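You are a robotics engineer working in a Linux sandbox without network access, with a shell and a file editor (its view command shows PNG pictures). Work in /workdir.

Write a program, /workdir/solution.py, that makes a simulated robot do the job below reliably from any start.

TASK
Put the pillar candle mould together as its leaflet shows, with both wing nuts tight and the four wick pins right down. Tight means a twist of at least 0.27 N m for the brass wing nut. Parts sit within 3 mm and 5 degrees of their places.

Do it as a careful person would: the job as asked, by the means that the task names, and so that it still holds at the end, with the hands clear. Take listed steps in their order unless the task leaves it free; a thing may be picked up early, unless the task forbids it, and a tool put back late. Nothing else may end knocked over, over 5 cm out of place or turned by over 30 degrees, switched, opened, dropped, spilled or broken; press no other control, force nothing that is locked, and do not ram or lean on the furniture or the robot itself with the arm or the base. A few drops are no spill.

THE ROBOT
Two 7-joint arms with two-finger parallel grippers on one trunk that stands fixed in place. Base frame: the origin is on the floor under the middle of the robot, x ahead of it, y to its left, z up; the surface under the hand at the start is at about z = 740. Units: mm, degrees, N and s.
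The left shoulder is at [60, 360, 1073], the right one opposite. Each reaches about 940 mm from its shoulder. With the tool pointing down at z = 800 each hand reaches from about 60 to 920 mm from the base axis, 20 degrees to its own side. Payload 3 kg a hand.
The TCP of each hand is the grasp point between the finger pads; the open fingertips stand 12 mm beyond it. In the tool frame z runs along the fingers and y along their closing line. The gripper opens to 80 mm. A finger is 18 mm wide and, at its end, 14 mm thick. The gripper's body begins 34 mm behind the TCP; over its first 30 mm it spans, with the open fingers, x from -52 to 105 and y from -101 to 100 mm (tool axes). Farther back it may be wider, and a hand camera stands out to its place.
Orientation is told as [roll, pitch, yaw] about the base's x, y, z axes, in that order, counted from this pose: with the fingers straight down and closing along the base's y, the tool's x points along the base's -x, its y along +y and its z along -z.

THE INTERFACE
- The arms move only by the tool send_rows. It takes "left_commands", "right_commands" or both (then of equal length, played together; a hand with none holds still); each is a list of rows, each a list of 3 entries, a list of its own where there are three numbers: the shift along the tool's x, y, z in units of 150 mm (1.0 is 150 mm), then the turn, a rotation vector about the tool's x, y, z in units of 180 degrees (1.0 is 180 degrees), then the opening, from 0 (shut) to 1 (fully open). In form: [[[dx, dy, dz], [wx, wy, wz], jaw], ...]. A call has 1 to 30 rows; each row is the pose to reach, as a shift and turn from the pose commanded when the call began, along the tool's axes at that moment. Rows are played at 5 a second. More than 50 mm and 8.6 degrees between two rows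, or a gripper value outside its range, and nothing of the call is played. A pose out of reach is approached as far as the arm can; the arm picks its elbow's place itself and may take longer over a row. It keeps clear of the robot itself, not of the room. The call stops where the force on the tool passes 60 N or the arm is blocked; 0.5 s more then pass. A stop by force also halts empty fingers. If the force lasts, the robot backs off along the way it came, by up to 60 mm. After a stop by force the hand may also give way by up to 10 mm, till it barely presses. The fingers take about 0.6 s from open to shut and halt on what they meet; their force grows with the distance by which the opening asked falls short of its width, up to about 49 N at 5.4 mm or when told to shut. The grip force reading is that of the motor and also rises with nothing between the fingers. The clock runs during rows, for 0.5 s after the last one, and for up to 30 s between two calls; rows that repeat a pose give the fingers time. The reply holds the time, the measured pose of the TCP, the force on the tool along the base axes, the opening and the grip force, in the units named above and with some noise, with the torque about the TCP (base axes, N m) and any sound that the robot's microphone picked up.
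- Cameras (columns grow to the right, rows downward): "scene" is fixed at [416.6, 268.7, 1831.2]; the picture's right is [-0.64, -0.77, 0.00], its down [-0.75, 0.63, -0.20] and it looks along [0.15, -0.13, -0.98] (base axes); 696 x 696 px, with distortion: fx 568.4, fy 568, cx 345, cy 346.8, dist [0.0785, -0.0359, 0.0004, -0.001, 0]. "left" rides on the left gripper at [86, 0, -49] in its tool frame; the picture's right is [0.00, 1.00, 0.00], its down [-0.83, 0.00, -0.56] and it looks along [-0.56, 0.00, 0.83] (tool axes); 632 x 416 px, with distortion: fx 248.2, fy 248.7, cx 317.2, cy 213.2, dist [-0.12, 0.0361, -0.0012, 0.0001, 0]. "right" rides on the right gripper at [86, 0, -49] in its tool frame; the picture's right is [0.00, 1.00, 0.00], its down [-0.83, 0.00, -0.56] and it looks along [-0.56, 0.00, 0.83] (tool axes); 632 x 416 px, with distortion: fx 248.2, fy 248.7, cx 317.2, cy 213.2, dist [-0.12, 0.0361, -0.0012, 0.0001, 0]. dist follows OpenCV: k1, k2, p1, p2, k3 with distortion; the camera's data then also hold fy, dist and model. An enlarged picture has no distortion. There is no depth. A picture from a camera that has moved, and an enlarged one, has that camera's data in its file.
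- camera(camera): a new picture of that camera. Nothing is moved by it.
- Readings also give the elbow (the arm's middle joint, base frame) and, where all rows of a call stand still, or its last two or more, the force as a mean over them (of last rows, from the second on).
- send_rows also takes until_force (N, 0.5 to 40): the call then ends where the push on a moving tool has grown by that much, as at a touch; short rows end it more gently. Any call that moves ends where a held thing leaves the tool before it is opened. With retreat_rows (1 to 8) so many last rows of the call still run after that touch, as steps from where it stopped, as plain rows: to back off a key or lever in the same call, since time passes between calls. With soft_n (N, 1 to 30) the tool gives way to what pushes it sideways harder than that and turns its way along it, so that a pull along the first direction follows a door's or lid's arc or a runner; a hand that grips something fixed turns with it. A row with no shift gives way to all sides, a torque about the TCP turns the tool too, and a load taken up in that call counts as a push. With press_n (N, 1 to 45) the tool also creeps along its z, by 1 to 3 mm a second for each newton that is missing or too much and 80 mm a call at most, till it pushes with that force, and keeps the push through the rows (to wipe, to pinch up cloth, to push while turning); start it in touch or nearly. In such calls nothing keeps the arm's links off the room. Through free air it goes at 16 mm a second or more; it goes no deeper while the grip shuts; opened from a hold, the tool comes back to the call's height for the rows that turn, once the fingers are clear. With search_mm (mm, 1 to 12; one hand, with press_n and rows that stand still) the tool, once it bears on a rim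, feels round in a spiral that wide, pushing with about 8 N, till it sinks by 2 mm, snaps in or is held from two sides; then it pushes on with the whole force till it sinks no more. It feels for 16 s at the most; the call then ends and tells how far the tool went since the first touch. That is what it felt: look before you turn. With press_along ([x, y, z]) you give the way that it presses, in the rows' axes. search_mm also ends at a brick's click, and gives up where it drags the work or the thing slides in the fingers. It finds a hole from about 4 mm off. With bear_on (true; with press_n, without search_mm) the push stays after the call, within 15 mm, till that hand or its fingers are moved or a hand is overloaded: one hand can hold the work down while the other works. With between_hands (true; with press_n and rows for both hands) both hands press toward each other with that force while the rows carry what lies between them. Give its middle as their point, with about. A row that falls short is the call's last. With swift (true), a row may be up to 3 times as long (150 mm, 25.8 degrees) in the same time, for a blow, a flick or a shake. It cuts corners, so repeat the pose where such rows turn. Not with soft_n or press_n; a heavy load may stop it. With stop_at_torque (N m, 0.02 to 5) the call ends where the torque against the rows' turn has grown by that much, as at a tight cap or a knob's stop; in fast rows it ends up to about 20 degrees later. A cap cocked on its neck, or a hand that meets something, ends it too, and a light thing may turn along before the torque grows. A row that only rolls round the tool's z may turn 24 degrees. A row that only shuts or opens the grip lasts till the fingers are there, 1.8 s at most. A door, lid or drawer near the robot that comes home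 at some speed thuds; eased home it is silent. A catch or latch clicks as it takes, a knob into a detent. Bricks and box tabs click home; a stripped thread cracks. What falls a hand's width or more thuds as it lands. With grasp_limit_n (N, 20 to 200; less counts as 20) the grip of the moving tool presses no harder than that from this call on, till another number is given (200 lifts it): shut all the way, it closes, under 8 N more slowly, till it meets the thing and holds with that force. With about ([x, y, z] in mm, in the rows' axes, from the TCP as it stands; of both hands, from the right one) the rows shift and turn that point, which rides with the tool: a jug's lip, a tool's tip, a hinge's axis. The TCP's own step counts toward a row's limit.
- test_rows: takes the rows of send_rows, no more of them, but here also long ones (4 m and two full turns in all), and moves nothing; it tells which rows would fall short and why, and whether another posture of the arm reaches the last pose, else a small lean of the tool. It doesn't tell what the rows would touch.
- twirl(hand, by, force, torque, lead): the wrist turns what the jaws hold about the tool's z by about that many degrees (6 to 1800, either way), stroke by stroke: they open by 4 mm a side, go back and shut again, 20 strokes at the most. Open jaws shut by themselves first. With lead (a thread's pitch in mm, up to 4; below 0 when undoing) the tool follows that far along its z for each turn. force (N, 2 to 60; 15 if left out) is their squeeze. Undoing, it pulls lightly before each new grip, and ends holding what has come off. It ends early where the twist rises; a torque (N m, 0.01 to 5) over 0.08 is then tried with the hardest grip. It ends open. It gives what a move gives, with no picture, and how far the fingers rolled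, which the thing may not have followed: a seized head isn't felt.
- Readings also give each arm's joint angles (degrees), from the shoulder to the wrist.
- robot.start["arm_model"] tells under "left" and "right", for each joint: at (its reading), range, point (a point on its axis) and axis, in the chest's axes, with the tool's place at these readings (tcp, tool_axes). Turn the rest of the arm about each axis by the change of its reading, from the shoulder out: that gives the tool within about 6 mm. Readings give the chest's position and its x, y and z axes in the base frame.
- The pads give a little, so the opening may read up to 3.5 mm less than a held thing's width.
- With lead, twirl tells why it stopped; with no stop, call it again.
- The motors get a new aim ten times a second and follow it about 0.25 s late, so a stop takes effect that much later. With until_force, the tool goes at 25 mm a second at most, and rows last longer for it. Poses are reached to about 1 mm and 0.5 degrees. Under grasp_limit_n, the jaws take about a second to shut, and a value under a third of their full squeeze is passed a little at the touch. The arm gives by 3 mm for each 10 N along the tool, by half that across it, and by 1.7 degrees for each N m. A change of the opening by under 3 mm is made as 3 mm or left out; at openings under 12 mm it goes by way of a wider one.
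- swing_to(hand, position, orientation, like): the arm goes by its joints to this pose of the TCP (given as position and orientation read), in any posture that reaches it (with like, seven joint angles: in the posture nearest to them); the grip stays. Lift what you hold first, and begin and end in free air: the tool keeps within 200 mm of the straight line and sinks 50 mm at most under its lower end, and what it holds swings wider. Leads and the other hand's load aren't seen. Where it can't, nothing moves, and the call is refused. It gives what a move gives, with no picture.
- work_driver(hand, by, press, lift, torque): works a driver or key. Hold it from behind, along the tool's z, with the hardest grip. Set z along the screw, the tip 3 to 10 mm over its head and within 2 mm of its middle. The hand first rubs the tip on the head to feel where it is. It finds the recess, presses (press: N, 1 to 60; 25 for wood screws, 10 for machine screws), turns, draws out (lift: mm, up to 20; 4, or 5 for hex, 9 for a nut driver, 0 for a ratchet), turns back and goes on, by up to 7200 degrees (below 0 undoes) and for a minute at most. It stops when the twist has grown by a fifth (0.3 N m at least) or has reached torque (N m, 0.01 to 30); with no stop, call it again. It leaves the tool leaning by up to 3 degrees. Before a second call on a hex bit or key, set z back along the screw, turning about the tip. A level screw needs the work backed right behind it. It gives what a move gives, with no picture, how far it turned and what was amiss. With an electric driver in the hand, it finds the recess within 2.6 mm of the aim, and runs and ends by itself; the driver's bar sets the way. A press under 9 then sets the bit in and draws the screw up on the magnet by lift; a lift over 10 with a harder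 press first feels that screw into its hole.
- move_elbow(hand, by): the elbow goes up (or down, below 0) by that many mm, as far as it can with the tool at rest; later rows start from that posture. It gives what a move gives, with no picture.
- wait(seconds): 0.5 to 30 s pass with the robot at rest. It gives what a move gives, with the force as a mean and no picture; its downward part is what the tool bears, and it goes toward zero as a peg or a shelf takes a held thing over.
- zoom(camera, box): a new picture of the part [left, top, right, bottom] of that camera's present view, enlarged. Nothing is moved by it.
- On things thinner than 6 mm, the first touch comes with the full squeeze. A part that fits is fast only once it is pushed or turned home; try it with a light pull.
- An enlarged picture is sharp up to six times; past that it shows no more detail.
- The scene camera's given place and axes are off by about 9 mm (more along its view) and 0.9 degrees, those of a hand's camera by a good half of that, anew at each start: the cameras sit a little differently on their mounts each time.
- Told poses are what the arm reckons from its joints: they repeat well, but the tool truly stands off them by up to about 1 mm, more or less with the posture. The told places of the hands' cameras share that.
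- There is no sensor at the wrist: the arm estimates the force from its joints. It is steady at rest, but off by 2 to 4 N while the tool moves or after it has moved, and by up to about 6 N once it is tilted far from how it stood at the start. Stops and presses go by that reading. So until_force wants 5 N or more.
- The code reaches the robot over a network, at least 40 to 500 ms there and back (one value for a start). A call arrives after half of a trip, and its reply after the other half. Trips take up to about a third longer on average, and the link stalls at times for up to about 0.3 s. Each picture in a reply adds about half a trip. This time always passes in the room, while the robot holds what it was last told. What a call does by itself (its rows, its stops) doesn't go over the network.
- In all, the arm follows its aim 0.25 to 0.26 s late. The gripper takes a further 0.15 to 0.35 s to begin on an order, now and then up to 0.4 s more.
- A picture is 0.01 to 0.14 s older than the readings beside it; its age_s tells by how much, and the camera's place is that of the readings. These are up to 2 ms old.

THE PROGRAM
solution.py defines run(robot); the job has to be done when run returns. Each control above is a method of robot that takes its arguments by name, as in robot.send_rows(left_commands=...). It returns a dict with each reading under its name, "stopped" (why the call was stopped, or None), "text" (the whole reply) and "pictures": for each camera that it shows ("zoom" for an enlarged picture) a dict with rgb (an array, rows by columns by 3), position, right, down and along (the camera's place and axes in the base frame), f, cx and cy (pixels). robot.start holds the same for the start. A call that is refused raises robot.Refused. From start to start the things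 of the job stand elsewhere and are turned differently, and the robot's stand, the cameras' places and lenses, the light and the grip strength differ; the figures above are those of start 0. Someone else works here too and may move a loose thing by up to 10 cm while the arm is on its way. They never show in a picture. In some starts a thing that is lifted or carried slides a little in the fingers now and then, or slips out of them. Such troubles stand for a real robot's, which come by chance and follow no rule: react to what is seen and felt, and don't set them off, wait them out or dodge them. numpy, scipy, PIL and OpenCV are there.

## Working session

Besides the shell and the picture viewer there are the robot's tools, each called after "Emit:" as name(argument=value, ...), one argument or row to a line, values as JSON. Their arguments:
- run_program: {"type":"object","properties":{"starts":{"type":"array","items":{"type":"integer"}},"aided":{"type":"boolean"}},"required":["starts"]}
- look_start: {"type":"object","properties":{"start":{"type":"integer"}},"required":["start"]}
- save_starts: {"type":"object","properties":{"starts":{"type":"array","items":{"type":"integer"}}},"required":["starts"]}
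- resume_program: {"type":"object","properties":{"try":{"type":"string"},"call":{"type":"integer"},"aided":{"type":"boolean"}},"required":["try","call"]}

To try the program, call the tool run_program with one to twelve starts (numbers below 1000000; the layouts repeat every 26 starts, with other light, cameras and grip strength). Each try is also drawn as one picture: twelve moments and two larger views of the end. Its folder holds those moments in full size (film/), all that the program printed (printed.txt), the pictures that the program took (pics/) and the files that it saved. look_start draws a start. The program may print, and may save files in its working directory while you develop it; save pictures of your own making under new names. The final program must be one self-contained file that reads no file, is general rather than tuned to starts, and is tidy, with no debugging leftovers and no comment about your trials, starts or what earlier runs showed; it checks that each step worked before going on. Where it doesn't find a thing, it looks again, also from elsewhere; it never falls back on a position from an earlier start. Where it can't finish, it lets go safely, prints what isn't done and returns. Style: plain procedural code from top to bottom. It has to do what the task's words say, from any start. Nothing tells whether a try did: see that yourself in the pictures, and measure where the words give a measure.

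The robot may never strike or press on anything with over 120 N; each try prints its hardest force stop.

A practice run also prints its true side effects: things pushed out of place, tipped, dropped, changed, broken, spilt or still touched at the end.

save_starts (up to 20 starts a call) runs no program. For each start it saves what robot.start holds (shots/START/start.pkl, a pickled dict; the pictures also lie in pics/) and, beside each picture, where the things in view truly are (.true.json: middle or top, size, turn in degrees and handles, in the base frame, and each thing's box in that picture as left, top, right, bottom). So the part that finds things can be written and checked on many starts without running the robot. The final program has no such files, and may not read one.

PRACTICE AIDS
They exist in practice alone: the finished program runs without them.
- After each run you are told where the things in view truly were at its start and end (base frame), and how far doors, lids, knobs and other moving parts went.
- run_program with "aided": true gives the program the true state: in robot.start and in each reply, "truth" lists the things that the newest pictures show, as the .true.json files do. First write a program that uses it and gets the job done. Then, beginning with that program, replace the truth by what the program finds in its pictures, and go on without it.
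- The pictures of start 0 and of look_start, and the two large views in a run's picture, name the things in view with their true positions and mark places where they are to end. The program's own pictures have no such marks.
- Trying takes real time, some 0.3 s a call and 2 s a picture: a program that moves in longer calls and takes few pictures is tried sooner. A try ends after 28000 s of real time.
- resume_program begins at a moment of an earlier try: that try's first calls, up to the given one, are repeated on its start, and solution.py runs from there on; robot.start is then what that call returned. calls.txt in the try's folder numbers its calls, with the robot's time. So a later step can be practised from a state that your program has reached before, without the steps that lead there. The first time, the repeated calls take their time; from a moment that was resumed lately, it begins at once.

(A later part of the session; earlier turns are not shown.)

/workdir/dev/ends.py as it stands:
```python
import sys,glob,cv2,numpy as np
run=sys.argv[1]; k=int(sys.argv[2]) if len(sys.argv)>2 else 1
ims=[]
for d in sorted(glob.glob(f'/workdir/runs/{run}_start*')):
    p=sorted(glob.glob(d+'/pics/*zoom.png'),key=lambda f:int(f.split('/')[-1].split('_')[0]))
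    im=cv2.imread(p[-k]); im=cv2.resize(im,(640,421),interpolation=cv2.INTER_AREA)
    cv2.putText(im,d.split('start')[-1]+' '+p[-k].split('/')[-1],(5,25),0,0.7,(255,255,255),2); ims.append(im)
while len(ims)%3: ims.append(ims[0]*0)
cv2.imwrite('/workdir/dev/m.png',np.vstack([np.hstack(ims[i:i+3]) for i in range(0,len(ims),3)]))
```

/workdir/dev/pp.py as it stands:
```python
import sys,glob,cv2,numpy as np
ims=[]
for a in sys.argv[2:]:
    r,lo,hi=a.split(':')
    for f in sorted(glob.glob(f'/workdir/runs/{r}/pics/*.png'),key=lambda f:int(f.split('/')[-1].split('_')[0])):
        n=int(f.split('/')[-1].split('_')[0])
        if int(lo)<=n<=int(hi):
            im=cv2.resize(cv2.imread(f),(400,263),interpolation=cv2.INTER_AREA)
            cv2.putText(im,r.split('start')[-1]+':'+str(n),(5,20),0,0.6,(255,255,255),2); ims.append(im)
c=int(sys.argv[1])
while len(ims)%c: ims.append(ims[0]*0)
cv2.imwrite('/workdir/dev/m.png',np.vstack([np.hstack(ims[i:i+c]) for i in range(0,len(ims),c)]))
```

View /workdir/dev/m.png

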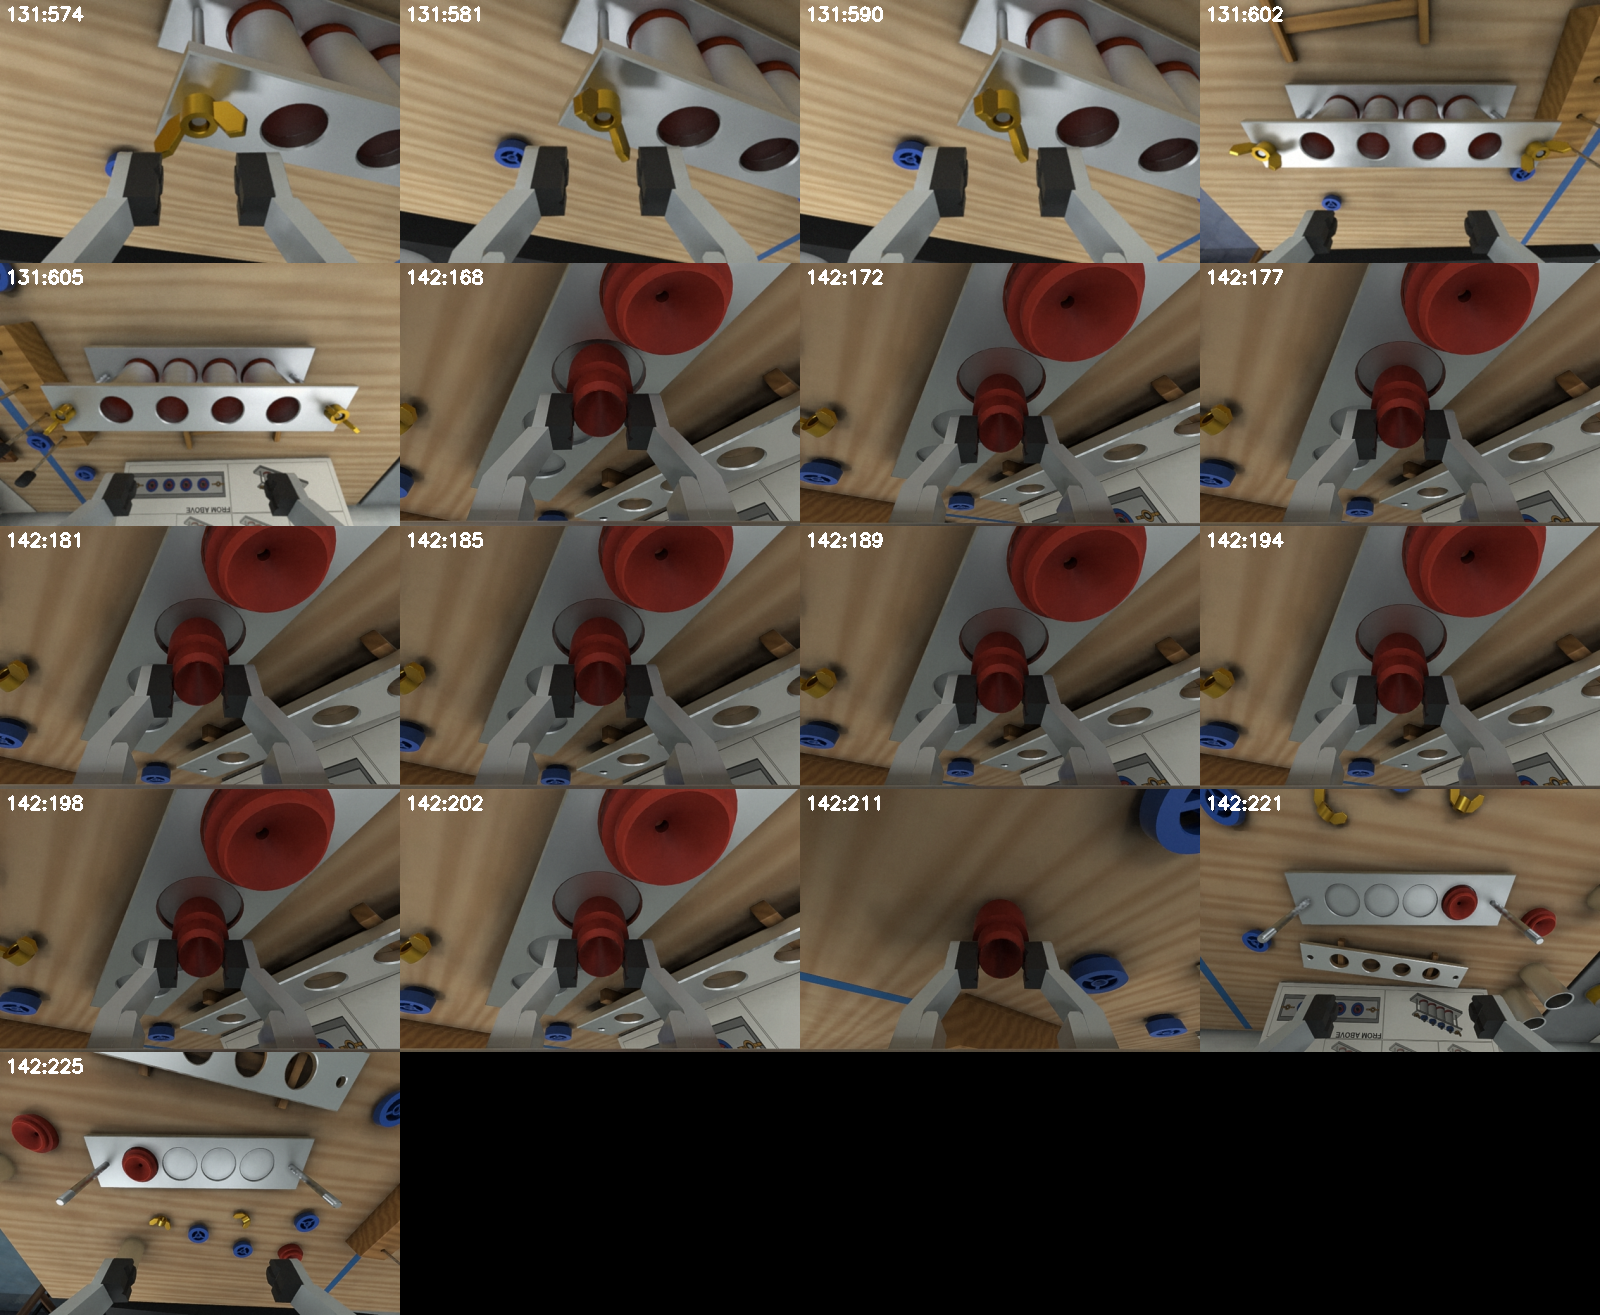

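Emit:
run_program(
  starts=[16,17,18,19,20,21,22,23,24,25],
)

```text
start 16: the program ran to its end; ended at 1376 s after 813 calls; force stops 0; side effects: none; picture: runs/060_start16/film.png
truly, at the start (base frame, mm): mould stand middle [670.0, -22.0, 795.0], turned -88.0 degrees; red tip plug middle [500.0, 264.0, 749.0], turned -12.0 degrees; mould tube middle [575.0, 346.0, 773.0], turned 16.0 degrees; blue pin guide middle [415.0, -3.0, 746.0], turned 162.0 degrees; wick pin middle [639.0, -311.0, 802.0], turned -55.0 degrees; red tip plug middle [665.0, 307.0, 749.0], turned 54.0 degrees; mould tube middle [407.0, 203.0, 773.0], turned -61.0 degrees; blue pin guide middle [504.0, -129.0, 746.0], turned -152.0 degrees; wick pin middle [673.0, -287.0, 802.0], turned -55.0 degrees; red tip plug middle [753.0, 212.0, 749.0], turned 50.0 degrees; mould tube middle [630.0, 217.0, 773.0], turned 101.0 degrees; blue pin guide middle [543.0, 74.0, 746.0], turned -80.0 degrees; wick pin middle [708.0, -260.0, 802.0], turned -55.0 degrees; red tip plug middle [482.0, 152.0, 749.0], turned 52.0 degrees; mould tube middle [746.0, 332.0, 773.0], turned -24.0 degrees; blue pin guide middle [495.0, -303.0, 746.0], turned 57.0 degrees
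truly, at the end (base frame, mm): mould stand middle [669.0, -22.0, 795.0], turned -89.0 degrees; red tip plug middle [668.0, 59.0, 761.0], turned -122.0 degrees; mould tube middle [670.0, -49.0, 798.0], turned 15.0 degrees; blue pin guide middle [668.0, 58.0, 844.0], turned -138.0 degrees; wick pin middle [669.0, 58.0, 810.0], turned -72.0 degrees; red tip plug middle [671.0, -103.0, 761.0], turned 96.0 degrees; mould tube middle [668.0, 60.0, 798.0], turned -24.0 degrees; blue pin guide middle [670.0, 4.0, 844.0], turned -137.0 degrees; wick pin middle [670.0, 4.0, 810.0], turned -36.0 degrees; red tip plug middle [669.0, 5.0, 761.0], turned 59.0 degrees; mould tube middle [669.0, 5.0, 798.0], turned 100.0 degrees; blue pin guide middle [670.0, -50.0, 844.0], turned -49.0 degrees; wick pin middle [670.0, -49.0, 809.0], turned -19.0 degrees; red tip plug middle [670.0, -49.0, 761.0], turned 54.0 degrees; mould tube middle [671.0, -103.0, 798.0], turned -26.0 degrees; blue pin guide middle [671.0, -103.0, 844.0], turned -5.0 degrees
The mould is put together.

start 17: the program ran to its end; ended at 1663 s after 920 calls; force stops 0; side effects: none; picture: runs/060_start17/film.png
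truly, at the start (base frame, mm): mould stand middle [665.0, 26.0, 790.0], turned -91.0 degrees; red tip plug middle [478.0, 376.0, 744.0], turned 175.0 degrees; mould tube middle [564.0, 329.0, 768.0], turned 32.0 degrees; blue pin guide middle [760.0, -294.0, 740.0], turned 55.0 degrees; wick pin middle [613.0, -212.0, 797.0], turned -77.0 degrees; red tip plug middle [921.0, 332.0, 744.0], turned -54.0 degrees; mould tube middle [641.0, 375.0, 768.0], turned 2.0 degrees; blue pin guide middle [513.0, -139.0, 740.0], turned -65.0 degrees; wick pin middle [653.0, -203.0, 797.0], turned -77.0 degrees; red tip plug middle [455.0, 275.0, 744.0], turned -55.0 degrees; mould tube middle [733.0, 319.0, 768.0], turned -146.0 degrees; blue pin guide middle [534.0, -212.0, 740.0], turned -125.0 degrees; wick pin middle [696.0, -191.0, 797.0], turned -77.0 degrees; red tip plug middle [596.0, 240.0, 744.0], turned 135.0 degrees; mould tube middle [815.0, 339.0, 768.0], turned -95.0 degrees; blue pin guide middle [833.0, -213.0, 740.0], turned -83.0 degrees
truly, at the end (base frame, mm): mould stand middle [663.0, 26.0, 790.0], turned -92.0 degrees; red tip plug middle [662.0, -1.0, 756.0], turned 145.0 degrees; mould tube middle [660.0, -55.0, 793.0], turned 28.0 degrees; blue pin guide middle [663.0, -1.0, 838.0], turned -13.0 degrees; wick pin middle [667.0, 108.0, 804.0], turned -36.0 degrees; red tip plug middle [660.0, -55.0, 756.0], turned 50.0 degrees; mould tube middle [662.0, -1.0, 793.0], turned 3.0 degrees; blue pin guide middle [667.0, 107.0, 838.0], turned -129.0 degrees; wick pin middle [664.0, 53.0, 804.0], turned -79.0 degrees; red tip plug middle [666.0, 108.0, 756.0], turned -132.0 degrees; mould tube middle [666.0, 108.0, 793.0], turned 172.0 degrees;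 blue pin guide middle [665.0, 53.0, 838.0], turned -175.0 degrees; wick pin middle [662.0, -1.0, 804.0], turned -75.0 degrees; red tip plug middle [663.0, 54.0, 756.0], turned -4.0 degrees; mould tube middle [663.0, 53.0, 793.0], turned -98.0 degrees; blue pin guide middle [661.0, -55.0, 838.0], turned -23.0 degrees
Setback: the arm stopped on its way: stopped in row 8 (left hand): the held thing left the tool; the commanded pose is now the measured one
Setback: the arm stopped on its way: stopped in row 6 (left hand): the held thing left the tool; the commanded pose is now the measured one
The mould is put together.

start 18: the program ran to its end; ended at 1610 s after 975 calls; force stops 0; side effects: none; picture: runs/060_start18/film.png
truly, at the start (base frame, mm): mould stand middle [688.0, 33.0, 802.0], turned -95.0 degrees; red tip plug middle [543.0, 380.0, 756.0], turned 174.0 degrees; mould tube middle [633.0, 351.0, 780.0], turned -96.0 degrees; blue pin guide middle [611.0, -150.0, 753.0], turned -156.0 degrees; wick pin middle [621.0, -230.0, 809.0], turned -99.0 degrees; red tip plug middle [711.0, 229.0, 756.0], turned -38.0 degrees; mould tube middle [440.0, 104.0, 780.0], turned 131.0 degrees; blue pin guide middle [807.0, -154.0, 753.0], turned 8.0 degrees; wick pin middle [662.0, -237.0, 809.0], turned -99.0 degrees; red tip plug middle [602.0, 244.0, 756.0], turned -127.0 degrees; mould tube middle [520.0, 284.0, 780.0], turned 24.0 degrees; blue pin guide middle [446.0, -31.0, 753.0], turned -146.0 degrees; wick pin middle [706.0, -243.0, 809.0], turned -99.0 degrees; red tip plug middle [550.0, 106.0, 756.0], turned 9.0 degrees; mould tube middle [793.0, 316.0, 780.0], turned 57.0 degrees; blue pin guide middle [530.0, -173.0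, 753.0], turned 121.0 degrees
truly, at the end (base frame, mm): mould stand middle [687.0, 33.0, 802.0], turned -96.0 degrees; red tip plug middle [685.0, 7.0, 768.0], turned 168.0 degrees; mould tube middle [685.0, 6.0, 805.0], turned -98.0 degrees; blue pin guide middle [686.0, 6.0, 850.0], turned -155.0 degrees; wick pin middle [697.0, 113.0, 816.0], turned -48.0 degrees; red tip plug middle [680.0, -48.0, 768.0], turned -14.0 degrees; mould tube middle [696.0, 113.0, 805.0], turned -138.0 degrees; blue pin guide middle [681.0, -48.0, 850.0], turned 71.0 degrees; wick pin middle [691.0, 60.0, 816.0], turned -105.0 degrees; red tip plug middle [690.0, 60.0, 768.0], turned -131.0 degrees; mould tube middle [690.0, 60.0, 805.0], turned 58.0 degrees; blue pin guide middle [691.0, 60.0, 851.0], turned -149.0 degrees; wick pin middle [685.0, 6.0, 816.0], turned -107.0 degrees; red tip plug middle [696.0, 113.0, 768.0], turned -35.0 degrees; mould tube middle [680.0, -48.0, 805.0], turned -58.0 degrees; blue pin guide middle [697.0, 113.0, 851.0], turned 174.0 degrees
Setback: the arm stopped on its way: stopped in row 3 (left hand): the held thing left the tool; the commanded pose is now the measured one
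Setback: the tube did not stay where it was put
The mould is put together.

start 19: the program ran to its end; ended at 1286 s after 820 calls; force stops 0; side effects: none; picture: runs/060_start19/film.png
truly, at the start (base frame, mm): mould stand middle [701.0, 181.0, 800.0], turned -100.0 degrees; red tip plug middle [659.0, 392.0, 755.0], turned 108.0 degrees; mould tube middle [491.0, 469.0, 779.0], turned -130.0 degrees; blue pin guide middle [563.0, -87.0, 751.0], turned 160.0 degrees; wick pin middle [713.0, -177.0, 808.0], turned -71.0 degrees; red tip plug middle [753.0, 402.0, 755.0], turned -25.0 degrees; mould tube middle [585.0, 510.0, 779.0], turned -133.0 degrees; blue pin guide middle [596.0, 113.0, 751.0], turned -88.0 degrees; wick pin middle [753.0, -163.0, 808.0], turned -71.0 degrees; red tip plug middle [456.0, 285.0, 755.0], turned 33.0 degrees; mould tube middle [788.0, 478.0, 779.0], turned 132.0 degrees; blue pin guide middle [658.0, -18.0, 751.0], turned -55.0 degrees; wick pin middle [794.0, -148.0, 808.0], turned -71.0 degrees; red tip plug middle [826.0, 376.0, 755.0], turned 61.0 degrees; mould tube middle [903.0, 488.0, 779.0], turned -120.0 degrees; blue pin guide middle [483.0, 54.0, 751.0], turned 33.0 degrees
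truly, at the end (base frame, mm): mould stand middle [702.0, 180.0, 800.0], turned -101.0 degrees; red tip plug middle [717.0, 260.0, 767.0], turned 25.0 degrees; mould tube middle [707.0, 206.0, 804.0], turned -129.0 degrees; blue pin guide middle [708.0, 207.0, 849.0], turned 161.0 degrees; wick pin middle [719.0, 260.0, 815.0], turned -65.0 degrees; red tip plug middle [697.0, 154.0, 767.0], turned -30.0 degrees; mould tube middle [697.0, 154.0, 804.0], turned -139.0 degrees; blue pin guide middle [698.0, 155.0, 849.0], turned -27.0 degrees; wick pin middle [708.0, 207.0, 815.0], turned -71.0 degrees; red tip plug middle [707.0, 207.0, 767.0], turned 42.0 degrees; mould tube middle [717.0, 261.0, 804.0], turned 132.0 degrees; blue pin guide middle [688.0, 101.0, 849.0], turned -52.0 degrees; wick pin middle [698.0, 155.0, 815.0], turned -72.0 degrees; red tip plug middle [688.0, 100.0, 767.0], turned 133.0 degrees; mould tube middle [687.0, 100.0, 804.0], turned 173.0 degrees; blue pin guide middle [719.0, 260.0, 849.0], turned 97.0 degrees
The mould is put together.

start 20: the program ran to its end; ended at 1483 s after 891 calls; force stops 0; side effects: none; picture: runs/060_start20/film.png
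truly, at the start (base frame, mm): mould stand middle [695.0, 167.0, 806.0], turned -96.0 degrees; red tip plug middle [460.0, 295.0, 760.0], turned -69.0 degrees; mould tube middle [525.0, 440.0, 784.0], turned 115.0 degrees; blue pin guide middle [457.0, 106.0, 757.0], turned 52.0 degrees; wick pin middle [665.0, -101.0, 813.0], turned -112.0 degrees; red tip plug middle [561.0, 207.0, 760.0], turned 168.0 degrees; mould tube middle [770.0, 371.0, 784.0], turned -8.0 degrees; blue pin guide middle [543.0, -71.0, 757.0], turned 45.0 degrees; wick pin middle [704.0, -116.0, 813.0], turned -112.0 degrees; red tip plug middle [735.0, 453.0, 760.0], turned -15.0 degrees; mould tube middle [608.0, 437.0, 784.0], turned 144.0 degrees; blue pin guide middle [584.0, -156.0, 757.0], turned -67.0 degrees; wick pin middle [746.0, -131.0, 813.0], turned -112.0 degrees; red tip plug middle [834.0, 471.0, 760.0], turned 23.0 degrees; mould tube middle [950.0, 424.0, 784.0], turned -99.0 degrees; blue pin guide middle [551.0, 46.0, 757.0], turned 51.0 degrees
truly, at the end (base frame, mm): mould stand middle [695.0, 167.0, 806.0], turned -96.0 degrees; red tip plug middle [704.0, 247.0, 772.0], turned -143.0 degrees; mould tube middle [692.0, 141.0, 809.0], turned 80.0 degrees; blue pin guide middle [698.0, 193.0, 855.0], turned 49.0 degrees; wick pin middle [704.0, 247.0, 820.0], turned -91.0 degrees; red tip plug middle [698.0, 194.0, 772.0], turned 178.0 degrees; mould tube middle [698.0, 194.0, 809.0], turned -29.0 degrees; blue pin guide middle [704.0, 247.0, 855.0], turned 111.0 degrees; wick pin middle [698.0, 193.0, 820.0], turned -112.0 degrees; red tip plug middle [692.0, 140.0, 772.0], turned -57.0 degrees; mould tube middle [704.0, 246.0, 809.0], turned 122.0 degrees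; blue pin guide middle [687.0, 86.0, 855.0], turned -59.0 degrees; wick pin middle [693.0, 140.0, 820.0], turned -109.0 degrees; red tip plug middle [686.0, 86.0, 772.0], turned -127.0 degrees; mould tube middle [686.0, 86.0, 809.0], turned -175.0 degrees; blue pin guide middle [693.0, 140.0, 855.0], turned 56.0 degrees
Setback: the grip on the nut failed
The mould is put together.

start 21: the program ran to its end; ended at 1488 s after 870 calls; force stops 0; side effects: none; picture: runs/060_start21/film.png
truly, at the start (base frame, mm): mould stand middle [675.0, 167.0, 800.0], turned -95.0 degrees; red tip plug middle [500.0, 220.0, 754.0], turned 115.0 degrees; mould tube middle [510.0, 474.0, 778.0], turned 55.0 degrees; blue pin guide middle [542.0, -106.0, 751.0], turned -43.0 degrees; wick pin middle [613.0, -141.0, 807.0], turned -88.0 degrees; red tip plug middle [694.0, 418.0, 754.0], turned 77.0 degrees; mould tube middle [443.0, 315.0, 778.0], turned -135.0 degrees; blue pin guide middle [643.0, -32.0, 751.0], turned 131.0 degrees; wick pin middle [655.0, -139.0, 807.0], turned -88.0 degrees; red tip plug middle [767.0, 369.0, 754.0], turned -80.0 degrees; mould tube middle [807.0, 450.0, 778.0], turned -164.0 degrees; blue pin guide middle [551.0, 116.0, 751.0], turned -126.0 degrees; wick pin middle [699.0, -136.0, 807.0], turned -88.0 degrees; red tip plug middle [884.0, 460.0, 754.0], turned 144.0 degrees; mould tube middle [603.0, 428.0, 778.0], turned -49.0 degrees; blue pin guide middle [845.0, -174.0, 751.0], turned 155.0 degrees
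truly, at the end (base frame, mm): mould stand middle [675.0, 167.0, 800.0], turned -96.0 degrees; red tip plug middle [673.0, 140.0, 766.0], turned 177.0 degrees; mould tube middle [673.0, 141.0, 803.0], turned 36.0 degrees; blue pin guide middle [684.0, 248.0, 849.0], turned 20.0 degrees; wick pin middle [679.0, 194.0, 815.0], turned -94.0 degrees; red tip plug middle [679.0, 195.0, 766.0], turned 44.0 degrees; mould tube middle [684.0, 248.0, 803.0], turned 177.0 degrees; blue pin guide middle [674.0, 141.0, 849.0], turned 119.0 degrees; wick pin middle [684.0, 248.0, 815.0], turned -71.0 degrees; red tip plug middle [684.0, 249.0, 766.0], turned 100.0 degrees; mould tube middle [668.0, 86.0, 803.0], turned -170.0 degrees; blue pin guide middle [679.0, 195.0, 849.0], turned -100.0 degrees; wick pin middle [673.0, 141.0, 815.0], turned -86.0 degrees; red tip plug middle [667.0, 87.0, 766.0], turned 112.0 degrees; mould tube middle [679.0, 194.0, 803.0], turned -50.0 degrees; blue pin guide middle [667.0, 87.0, 849.0], turned -148.0 degrees
Setback: the fingers do not get down to the plug
Setback: the plug is not seen in its place
The mould is put together.

start 22: the program ran to its end; ended at 1584 s after 880 calls; force stops 0; side effects: none; picture: runs/060_start22/film.png
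truly, at the start (base frame, mm): mould stand middle [651.0, 5.0, 796.0], turned -88.0 degrees; red tip plug middle [518.0, 342.0, 750.0], turned 52.0 degrees; mould tube middle [610.0, 330.0, 774.0], turned 26.0 degrees; blue pin guide middle [472.0, -109.0, 747.0], turned -58.0 degrees; wick pin middle [511.0, -316.0, 803.0], turned -74.0 degrees; red tip plug middle [419.0, 119.0, 750.0], turned 113.0 degrees; mould tube middle [444.0, 205.0, 774.0], turned 26.0 degrees; blue pin guide middle [523.0, -195.0, 747.0], turned 141.0 degrees; wick pin middle [551.0, -304.0, 803.0], turned -74.0 degrees; red tip plug middle [734.0, 199.0, 750.0], turned 175.0 degrees; mould tube middle [812.0, 250.0, 774.0], turned -10.0 degrees; blue pin guide middle [718.0, -326.0, 747.0], turned 44.0 degrees; wick pin middle [593.0, -291.0, 803.0], turned -74.0 degrees; red tip plug middle [536.0, 245.0, 750.0], turned 163.0 degrees; mould tube middle [866.0, 315.0, 774.0], turned 62.0 degrees; blue pin guide middle [531.0, -39.0, 747.0], turned -4.0 degrees
truly, at the end (base frame, mm): mould stand middle [651.0, 5.0, 796.0], turned -89.0 degrees; red tip plug middle [652.0, -21.0, 762.0], turned 70.0 degrees; mould tube middle [650.0, 88.0, 799.0], turned -44.0 degrees; blue pin guide middle [652.0, 32.0, 845.0], turned -41.0 degrees; wick pin middle [650.0, 87.0, 811.0], turned -127.0 degrees; red tip plug middle [653.0, -76.0, 762.0], turned -31.0 degrees; mould tube middle [651.0, -21.0, 799.0], turned 10.0 degrees; blue pin guide middle [653.0, -22.0, 845.0], turned 126.0 degrees; wick pin middle [652.0, -21.0, 810.0], turned -75.0 degrees; red tip plug middle [651.0, 33.0, 762.0], turned 168.0 degrees; mould tube middle [652.0, 33.0, 799.0], turned -73.0 degrees; blue pin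 guide middle [653.0, -76.0, 845.0], turned 103.0 degrees; wick pin middle [652.0, 32.0, 811.0], turned -71.0 degrees; red tip plug middle [649.0, 88.0, 762.0], turned -135.0 degrees; mould tube middle [652.0, -76.0, 799.0], turned 46.0 degrees; blue pin guide middle [650.0, 86.0, 845.0], turned 54.0 degrees
Setback: the grip on the tube failed
The mould is put together.

start 23: the program ran to its end; ended at 1412 s after 860 calls; force stops 0; side effects: none; picture: runs/060_start23/film.png
truly, at the start (base frame, mm): mould stand middle [625.0, 88.0, 793.0], turned -93.0 degrees; red tip plug middle [621.0, 300.0, 748.0], turned -75.0 degrees; mould tube middle [445.0, 272.0, 772.0], turned 128.0 degrees; blue pin guide middle [520.0, 48.0, 744.0], turned -83.0 degrees; wick pin middle [603.0, -210.0, 800.0], turned -103.0 degrees; red tip plug middle [526.0, 420.0, 748.0], turned 106.0 degrees; mould tube middle [597.0, 371.0, 772.0], turned -178.0 degrees; blue pin guide middle [449.0, 203.0, 744.0], turned -2.0 degrees; wick pin middle [644.0, -220.0, 800.0], turned -103.0 degrees; red tip plug middle [768.0, 257.0, 748.0], turned -55.0 degrees; mould tube middle [691.0, 394.0, 772.0], turned -77.0 degrees; blue pin guide middle [765.0, -145.0, 744.0], turned -94.0 degrees; wick pin middle [687.0, -228.0, 800.0], turned -103.0 degrees; red tip plug middle [789.0, 330.0, 748.0], turned -5.0 degrees; mould tube middle [840.0, 399.0, 772.0], turned -50.0 degrees; blue pin guide middle [555.0, -126.0, 744.0], turned 69.0 degrees
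truly, at the end (base frame, mm): mould stand middle [625.0, 88.0, 793.0], turned -93.0 degrees; red tip plug middle [621.0, 6.0, 760.0], turned -76.0 degrees; mould tube middle [625.0, 61.0, 797.0], turned 130.0 degrees; blue pin guide middle [625.0, 61.0, 842.0], turned -132.0 degrees; wick pin middle [631.0, 169.0, 808.0], turned -45.0 degrees; red tip plug middle [631.0, 170.0, 760.0], turned -18.0 degrees; mould tube middle [628.0, 115.0, 797.0], turned -177.0 degrees; blue pin guide middle [631.0, 168.0, 842.0], turned -72.0 degrees; wick pin middle [628.0, 114.0, 808.0], turned -101.0 degrees; red tip plug middle [628.0, 115.0, 760.0], turned -35.0 degrees; mould tube middle [621.0, 6.0, 797.0], turned -85.0 degrees; blue pin guide middle [621.0, 6.0, 842.0], turned -16.0 degrees; wick pin middle [625.0, 61.0, 808.0], turned -94.0 degrees; red tip plug middle [625.0, 61.0, 760.0], turned 43.0 degrees; mould tube middle [631.0, 170.0, 797.0], turned -81.0 degrees; blue pin guide middle [628.0, 114.0, 842.0], turned 68.0 degrees
Setback: the plate is not made out in the fingers
The mould is put together.

start 24: the program ran to its end; ended at 1462 s after 846 calls; force stops 0; side effects: none; picture: runs/060_start24/film.png
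truly, at the start (base frame, mm): mould stand middle [706.0, 157.0, 792.0], turned -100.0 degrees; red tip plug middle [503.0, 281.0, 746.0], turned -157.0 degrees; mould tube middle [638.0, 369.0, 770.0], turned 125.0 degrees; blue pin guide middle [518.0, 101.0, 743.0], turned 111.0 degrees; wick pin middle [626.0, -167.0, 799.0], turned -82.0 degrees; red tip plug middle [590.0, 271.0, 746.0], turned -151.0 degrees; mould tube middle [534.0, 448.0, 770.0], turned -146.0 degrees; blue pin guide middle [870.0, -178.0, 743.0], turned 26.0 degrees; wick pin middle [668.0, -161.0, 799.0], turned -82.0 degrees; red tip plug middle [790.0, 366.0, 746.0], turned -86.0 degrees; mould tube middle [722.0, 435.0, 770.0], turned 157.0 degrees; blue pin guide middle [588.0, 22.0, 743.0], turned 19.0 degrees; wick pin middle [711.0, -154.0, 799.0], turned -82.0 degrees; red tip plug middle [814.0, 288.0, 746.0], turned -117.0 degrees; mould tube middle [809.0, 453.0, 770.0], turned 62.0 degrees; blue pin guide middle [630.0, -65.0, 743.0], turned 21.0 degrees
truly, at the end (base frame, mm): mould stand middle [706.0, 157.0, 792.0], turned -101.0 degrees; red tip plug middle [710.0, 184.0, 758.0], turned -169.0 degrees; mould tube middle [692.0, 76.0, 795.0], turned 124.0 degrees; blue pin guide middle [722.0, 236.0, 841.0], turned 54.0 degrees; wick pin middle [722.0, 236.0, 806.0], turned -82.0 degrees; red tip plug middle [721.0, 237.0, 758.0], turned -102.0 degrees; mould tube middle [710.0, 184.0, 795.0], turned -147.0 degrees; blue pin guide middle [692.0, 76.0, 840.0], turned 86.0 degrees; wick pin middle [712.0, 183.0, 806.0], turned -82.0 degrees; red tip plug middle [691.0, 76.0, 758.0], turned -108.0 degrees; mould tube middle [721.0, 237.0, 795.0], turned 176.0 degrees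; blue pin guide middle [702.0, 130.0, 840.0], turned -31.0 degrees; wick pin middle [702.0, 130.0, 806.0], turned -80.0 degrees; red tip plug middle [701.0, 130.0, 758.0], turned -102.0 degrees; mould tube middle [701.0, 130.0, 795.0], turned 63.0 degrees; blue pin guide middle [713.0, 183.0, 841.0], turned 21.0 degrees
Setback: the grip on the nut failed
The mould is put together.

start 25: the program ran to its end; ended at 1670 s after 880 calls; force stops 0; side effects: none; picture: runs/060_start25/film.png
truly, at the start (base frame, mm): mould stand middle [653.0, 192.0, 793.0], turned -87.0 degrees; red tip plug middle [381.0, 183.0, 748.0], turned 60.0 degrees; mould tube middle [530.0, 426.0, 772.0], turned 120.0 degrees; blue pin guide middle [638.0, -77.0, 744.0], turned 116.0 degrees; wick pin middle [744.0, -97.0, 801.0], turned -99.0 degrees; red tip plug middle [727.0, 503.0, 748.0], turned -85.0 degrees; mould tube middle [600.0, 471.0, 772.0], turned -169.0 degrees; blue pin guide middle [526.0, -126.0, 744.0], turned -43.0 degrees; wick pin middle [785.0, -103.0, 801.0], turned -99.0 degrees; red tip plug middle [350.0, 409.0, 748.0], turned 177.0 degrees; mould tube middle [674.0, 419.0, 772.0], turned -74.0 degrees; blue pin guide middle [469.0, 259.0, 744.0], turned 50.0 degrees; wick pin middle [829.0, -108.0, 801.0], turned -99.0 degrees; red tip plug middle [758.0, 403.0, 748.0], turned -89.0 degrees; mould tube middle [815.0, 516.0, 772.0], turned -113.0 degrees; blue pin guide middle [545.0, 116.0, 744.0], turned 145.0 degrees
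truly, at the end (base frame, mm): mould stand middle [653.0, 192.0, 793.0], turned -88.0 degrees; red tip plug middle [649.0, 273.0, 760.0], turned -27.0 degrees; mould tube middle [655.0, 112.0, 796.0], turned 125.0 degrees; blue pin guide middle [657.0, 111.0, 842.0], turned 165.0 degrees; wick pin middle [650.0, 273.0, 808.0], turned -140.0 degrees; red tip plug middle [652.0, 219.0, 760.0], turned -67.0 degrees; mould tube middle [654.0, 164.0, 797.0], turned -169.0 degrees; blue pin guide middle [653.0, 219.0, 842.0], turned -26.0 degrees; wick pin middle [653.0, 219.0, 808.0], turned -104.0 degrees; red tip plug middle [655.0, 112.0, 760.0], turned 168.0 degrees; mould tube middle [649.0, 274.0, 797.0], turned -109.0 degrees; blue pin guide middle [651.0, 272.0, 842.0], turned 116.0 degrees; wick pin middle [655.0, 165.0, 808.0], turned 162.0 degrees; red tip plug middle [654.0, 164.0, 760.0], turned -49.0 degrees; mould tube middle [652.0, 219.0, 797.0], turned -105.0 degrees; blue pin guide middle [655.0, 165.0, 842.0], turned -175.0 degrees
Setback: the plug is not where it was
Setback: the plate is not made out in the fingers
The mould is put together.
```

```bash
cd /workdir; grep -l -E "leant on|passed its|crack" runs/060_*/*.txt 2>/dev/null; cmp solution.py dev/final_059.py && cmp solution.py runs/060_start16/solution.py && echo same; grep -n -E "open\(|pickle|imwrite|np\.(load|save)|truth|import " solution.py; grep -n "print(" solution.py; python3 dev/ends.py 060; for s in 17 18 20 21 22 23 24 25; do echo -n "$s: "; ls runs/060_start$s/pics | grep -E '_left.png' | sort -n | awk -F_ '$1>70{printf "%s ",$1}'; echo; done
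```

```text
same
6:from types import SimpleNamespace
8:import cv2
9:import numpy as np
10:from scipy.optimize import least_squares
11:from scipy.spatial.transform import Rotation
1928:                print("While putting down:", trouble)
1956:            print("A", kind, "is not in its place.")
2083:            print("Setback:", trouble)
2096:        print("Stopped:", trouble)
2098:    print("Not done: " + ", ".join(missing) if missing else "The mould is put together.")
17: 138 140 142 144 147 392 394 396 398 400 
18: 282 284 286 288 290 298 300 302 304 306 403 405 407 409 411 421 423 425 427 429 
20: 254 256 258 260 262 
21: 111 113 115 118 120 227 229 231 233 235 
22: 259 261 264 266 268 276 278 280 282 284 
23: 344 346 348 350 352 
24: 211 213 215 217 220 
25: 118 120 122 125 127 378 380 383 385 387 
```

View /workdir/dev/m.png

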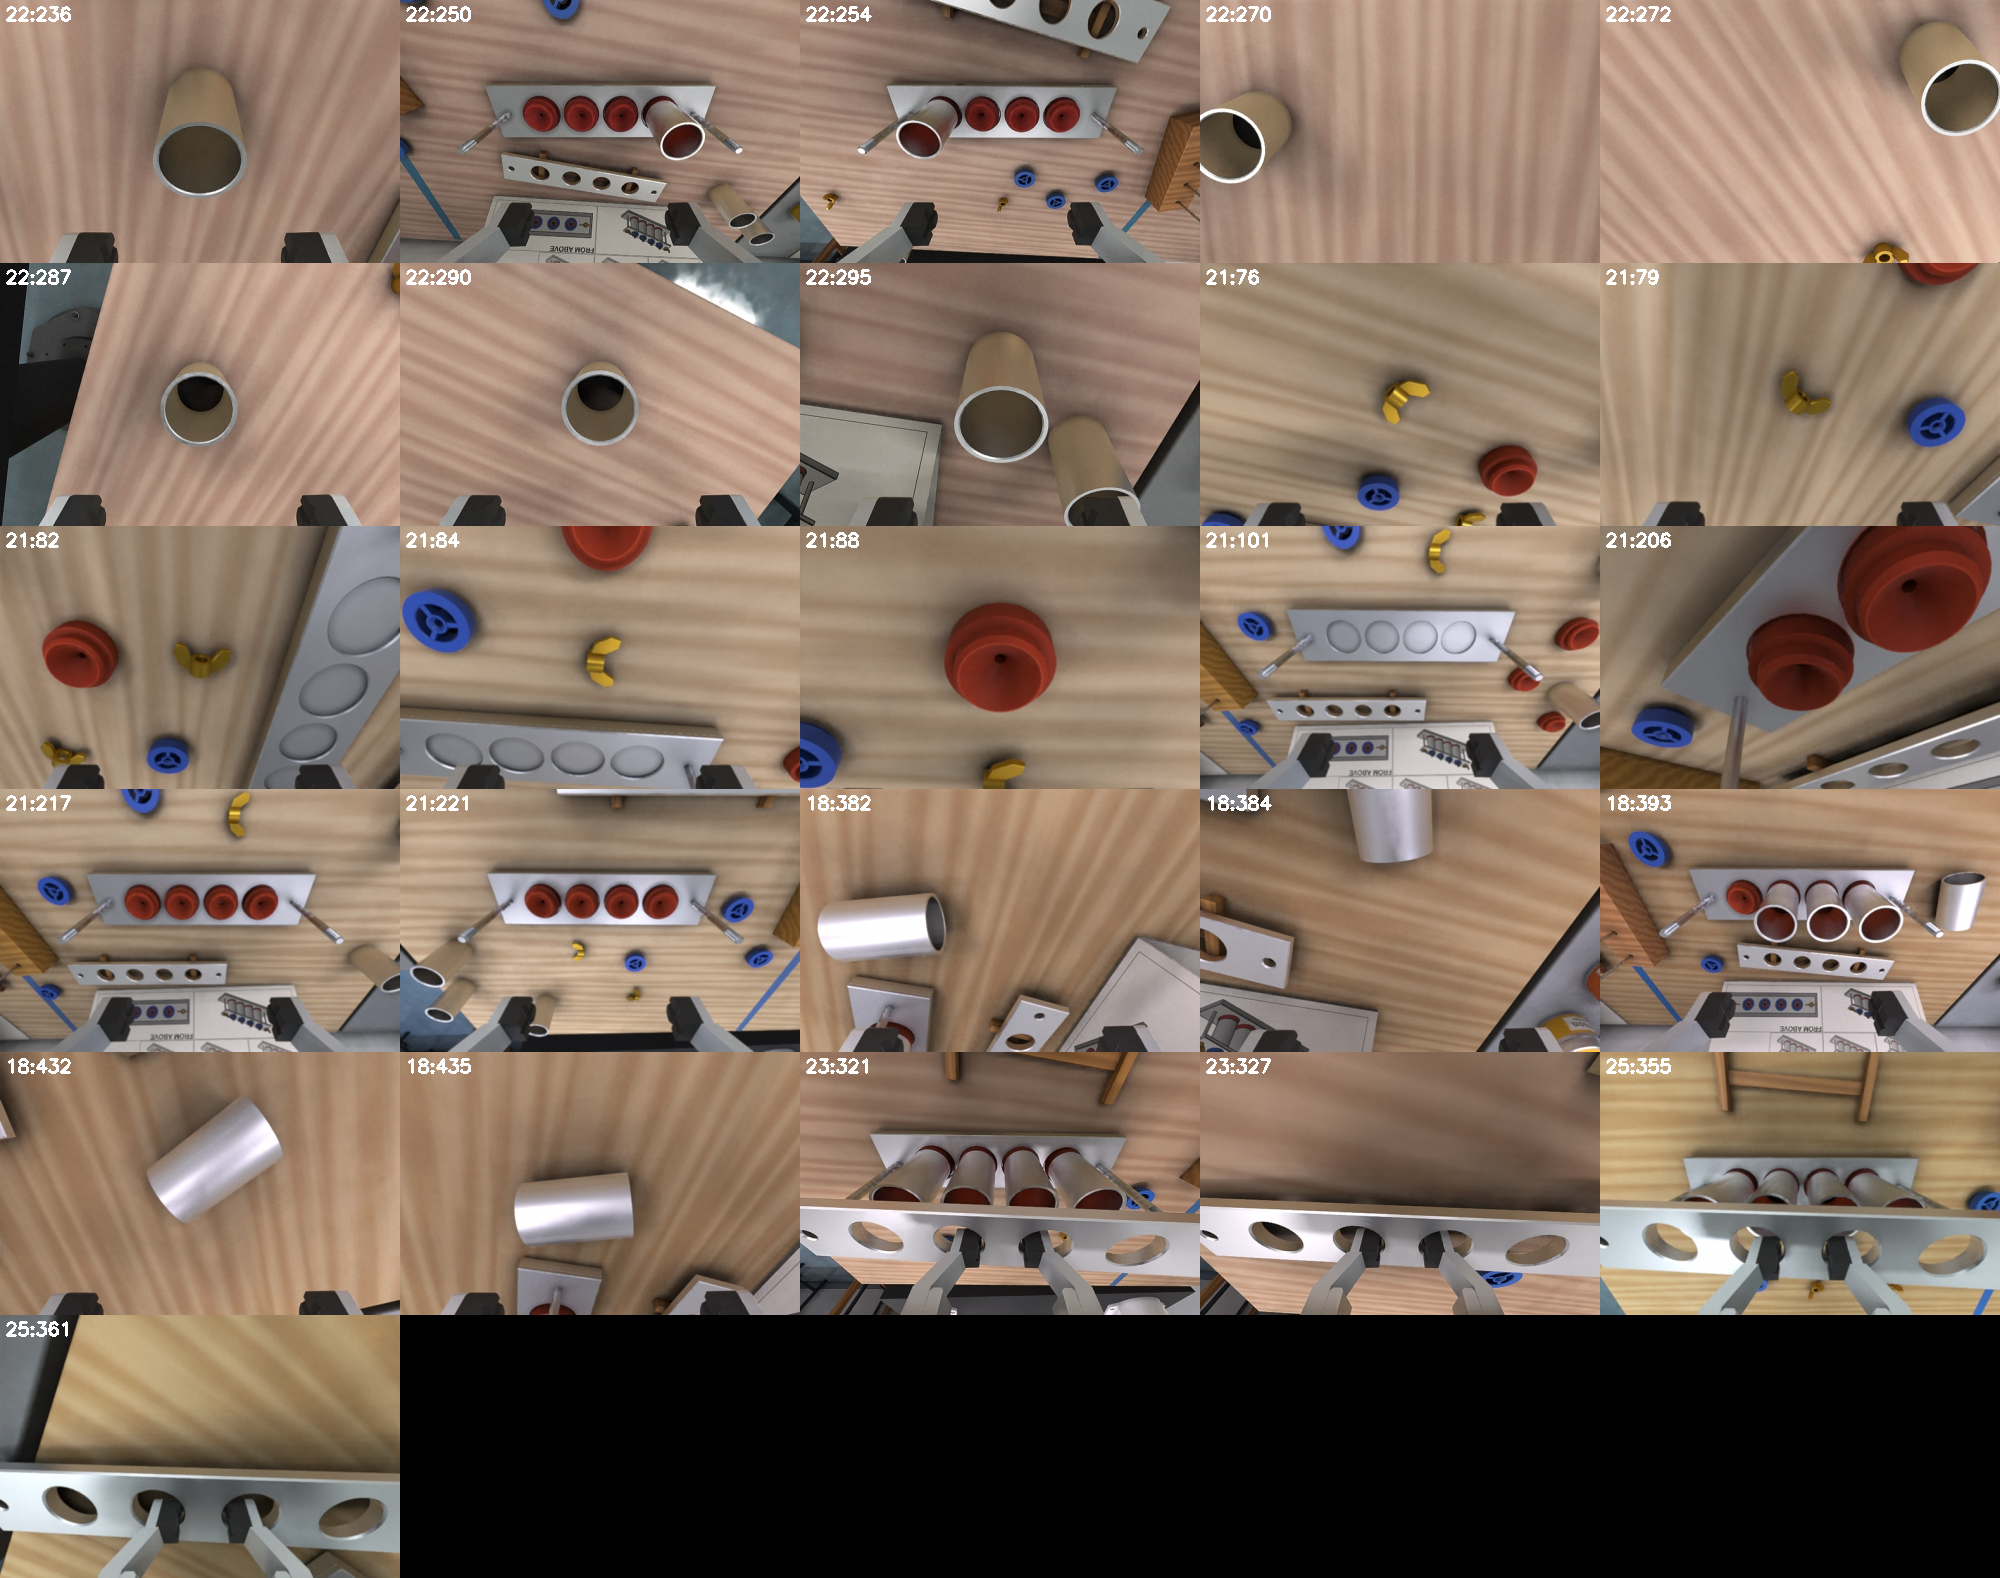

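```bash
cd /workdir; python3 dev/pp.py 5 060_start22:236:257 060_start22:270:274 060_start22:286:296 060_start21:76:104 060_start21:205:224 060_start18:378:396 060_start18:431:440 060_start23:320:335 060_start25:354:368; python3 -c "import cv2;print(cv2.imread('/workdir/dev/m.png').shape)"
```

```text
(1578, 2000, 3)
```

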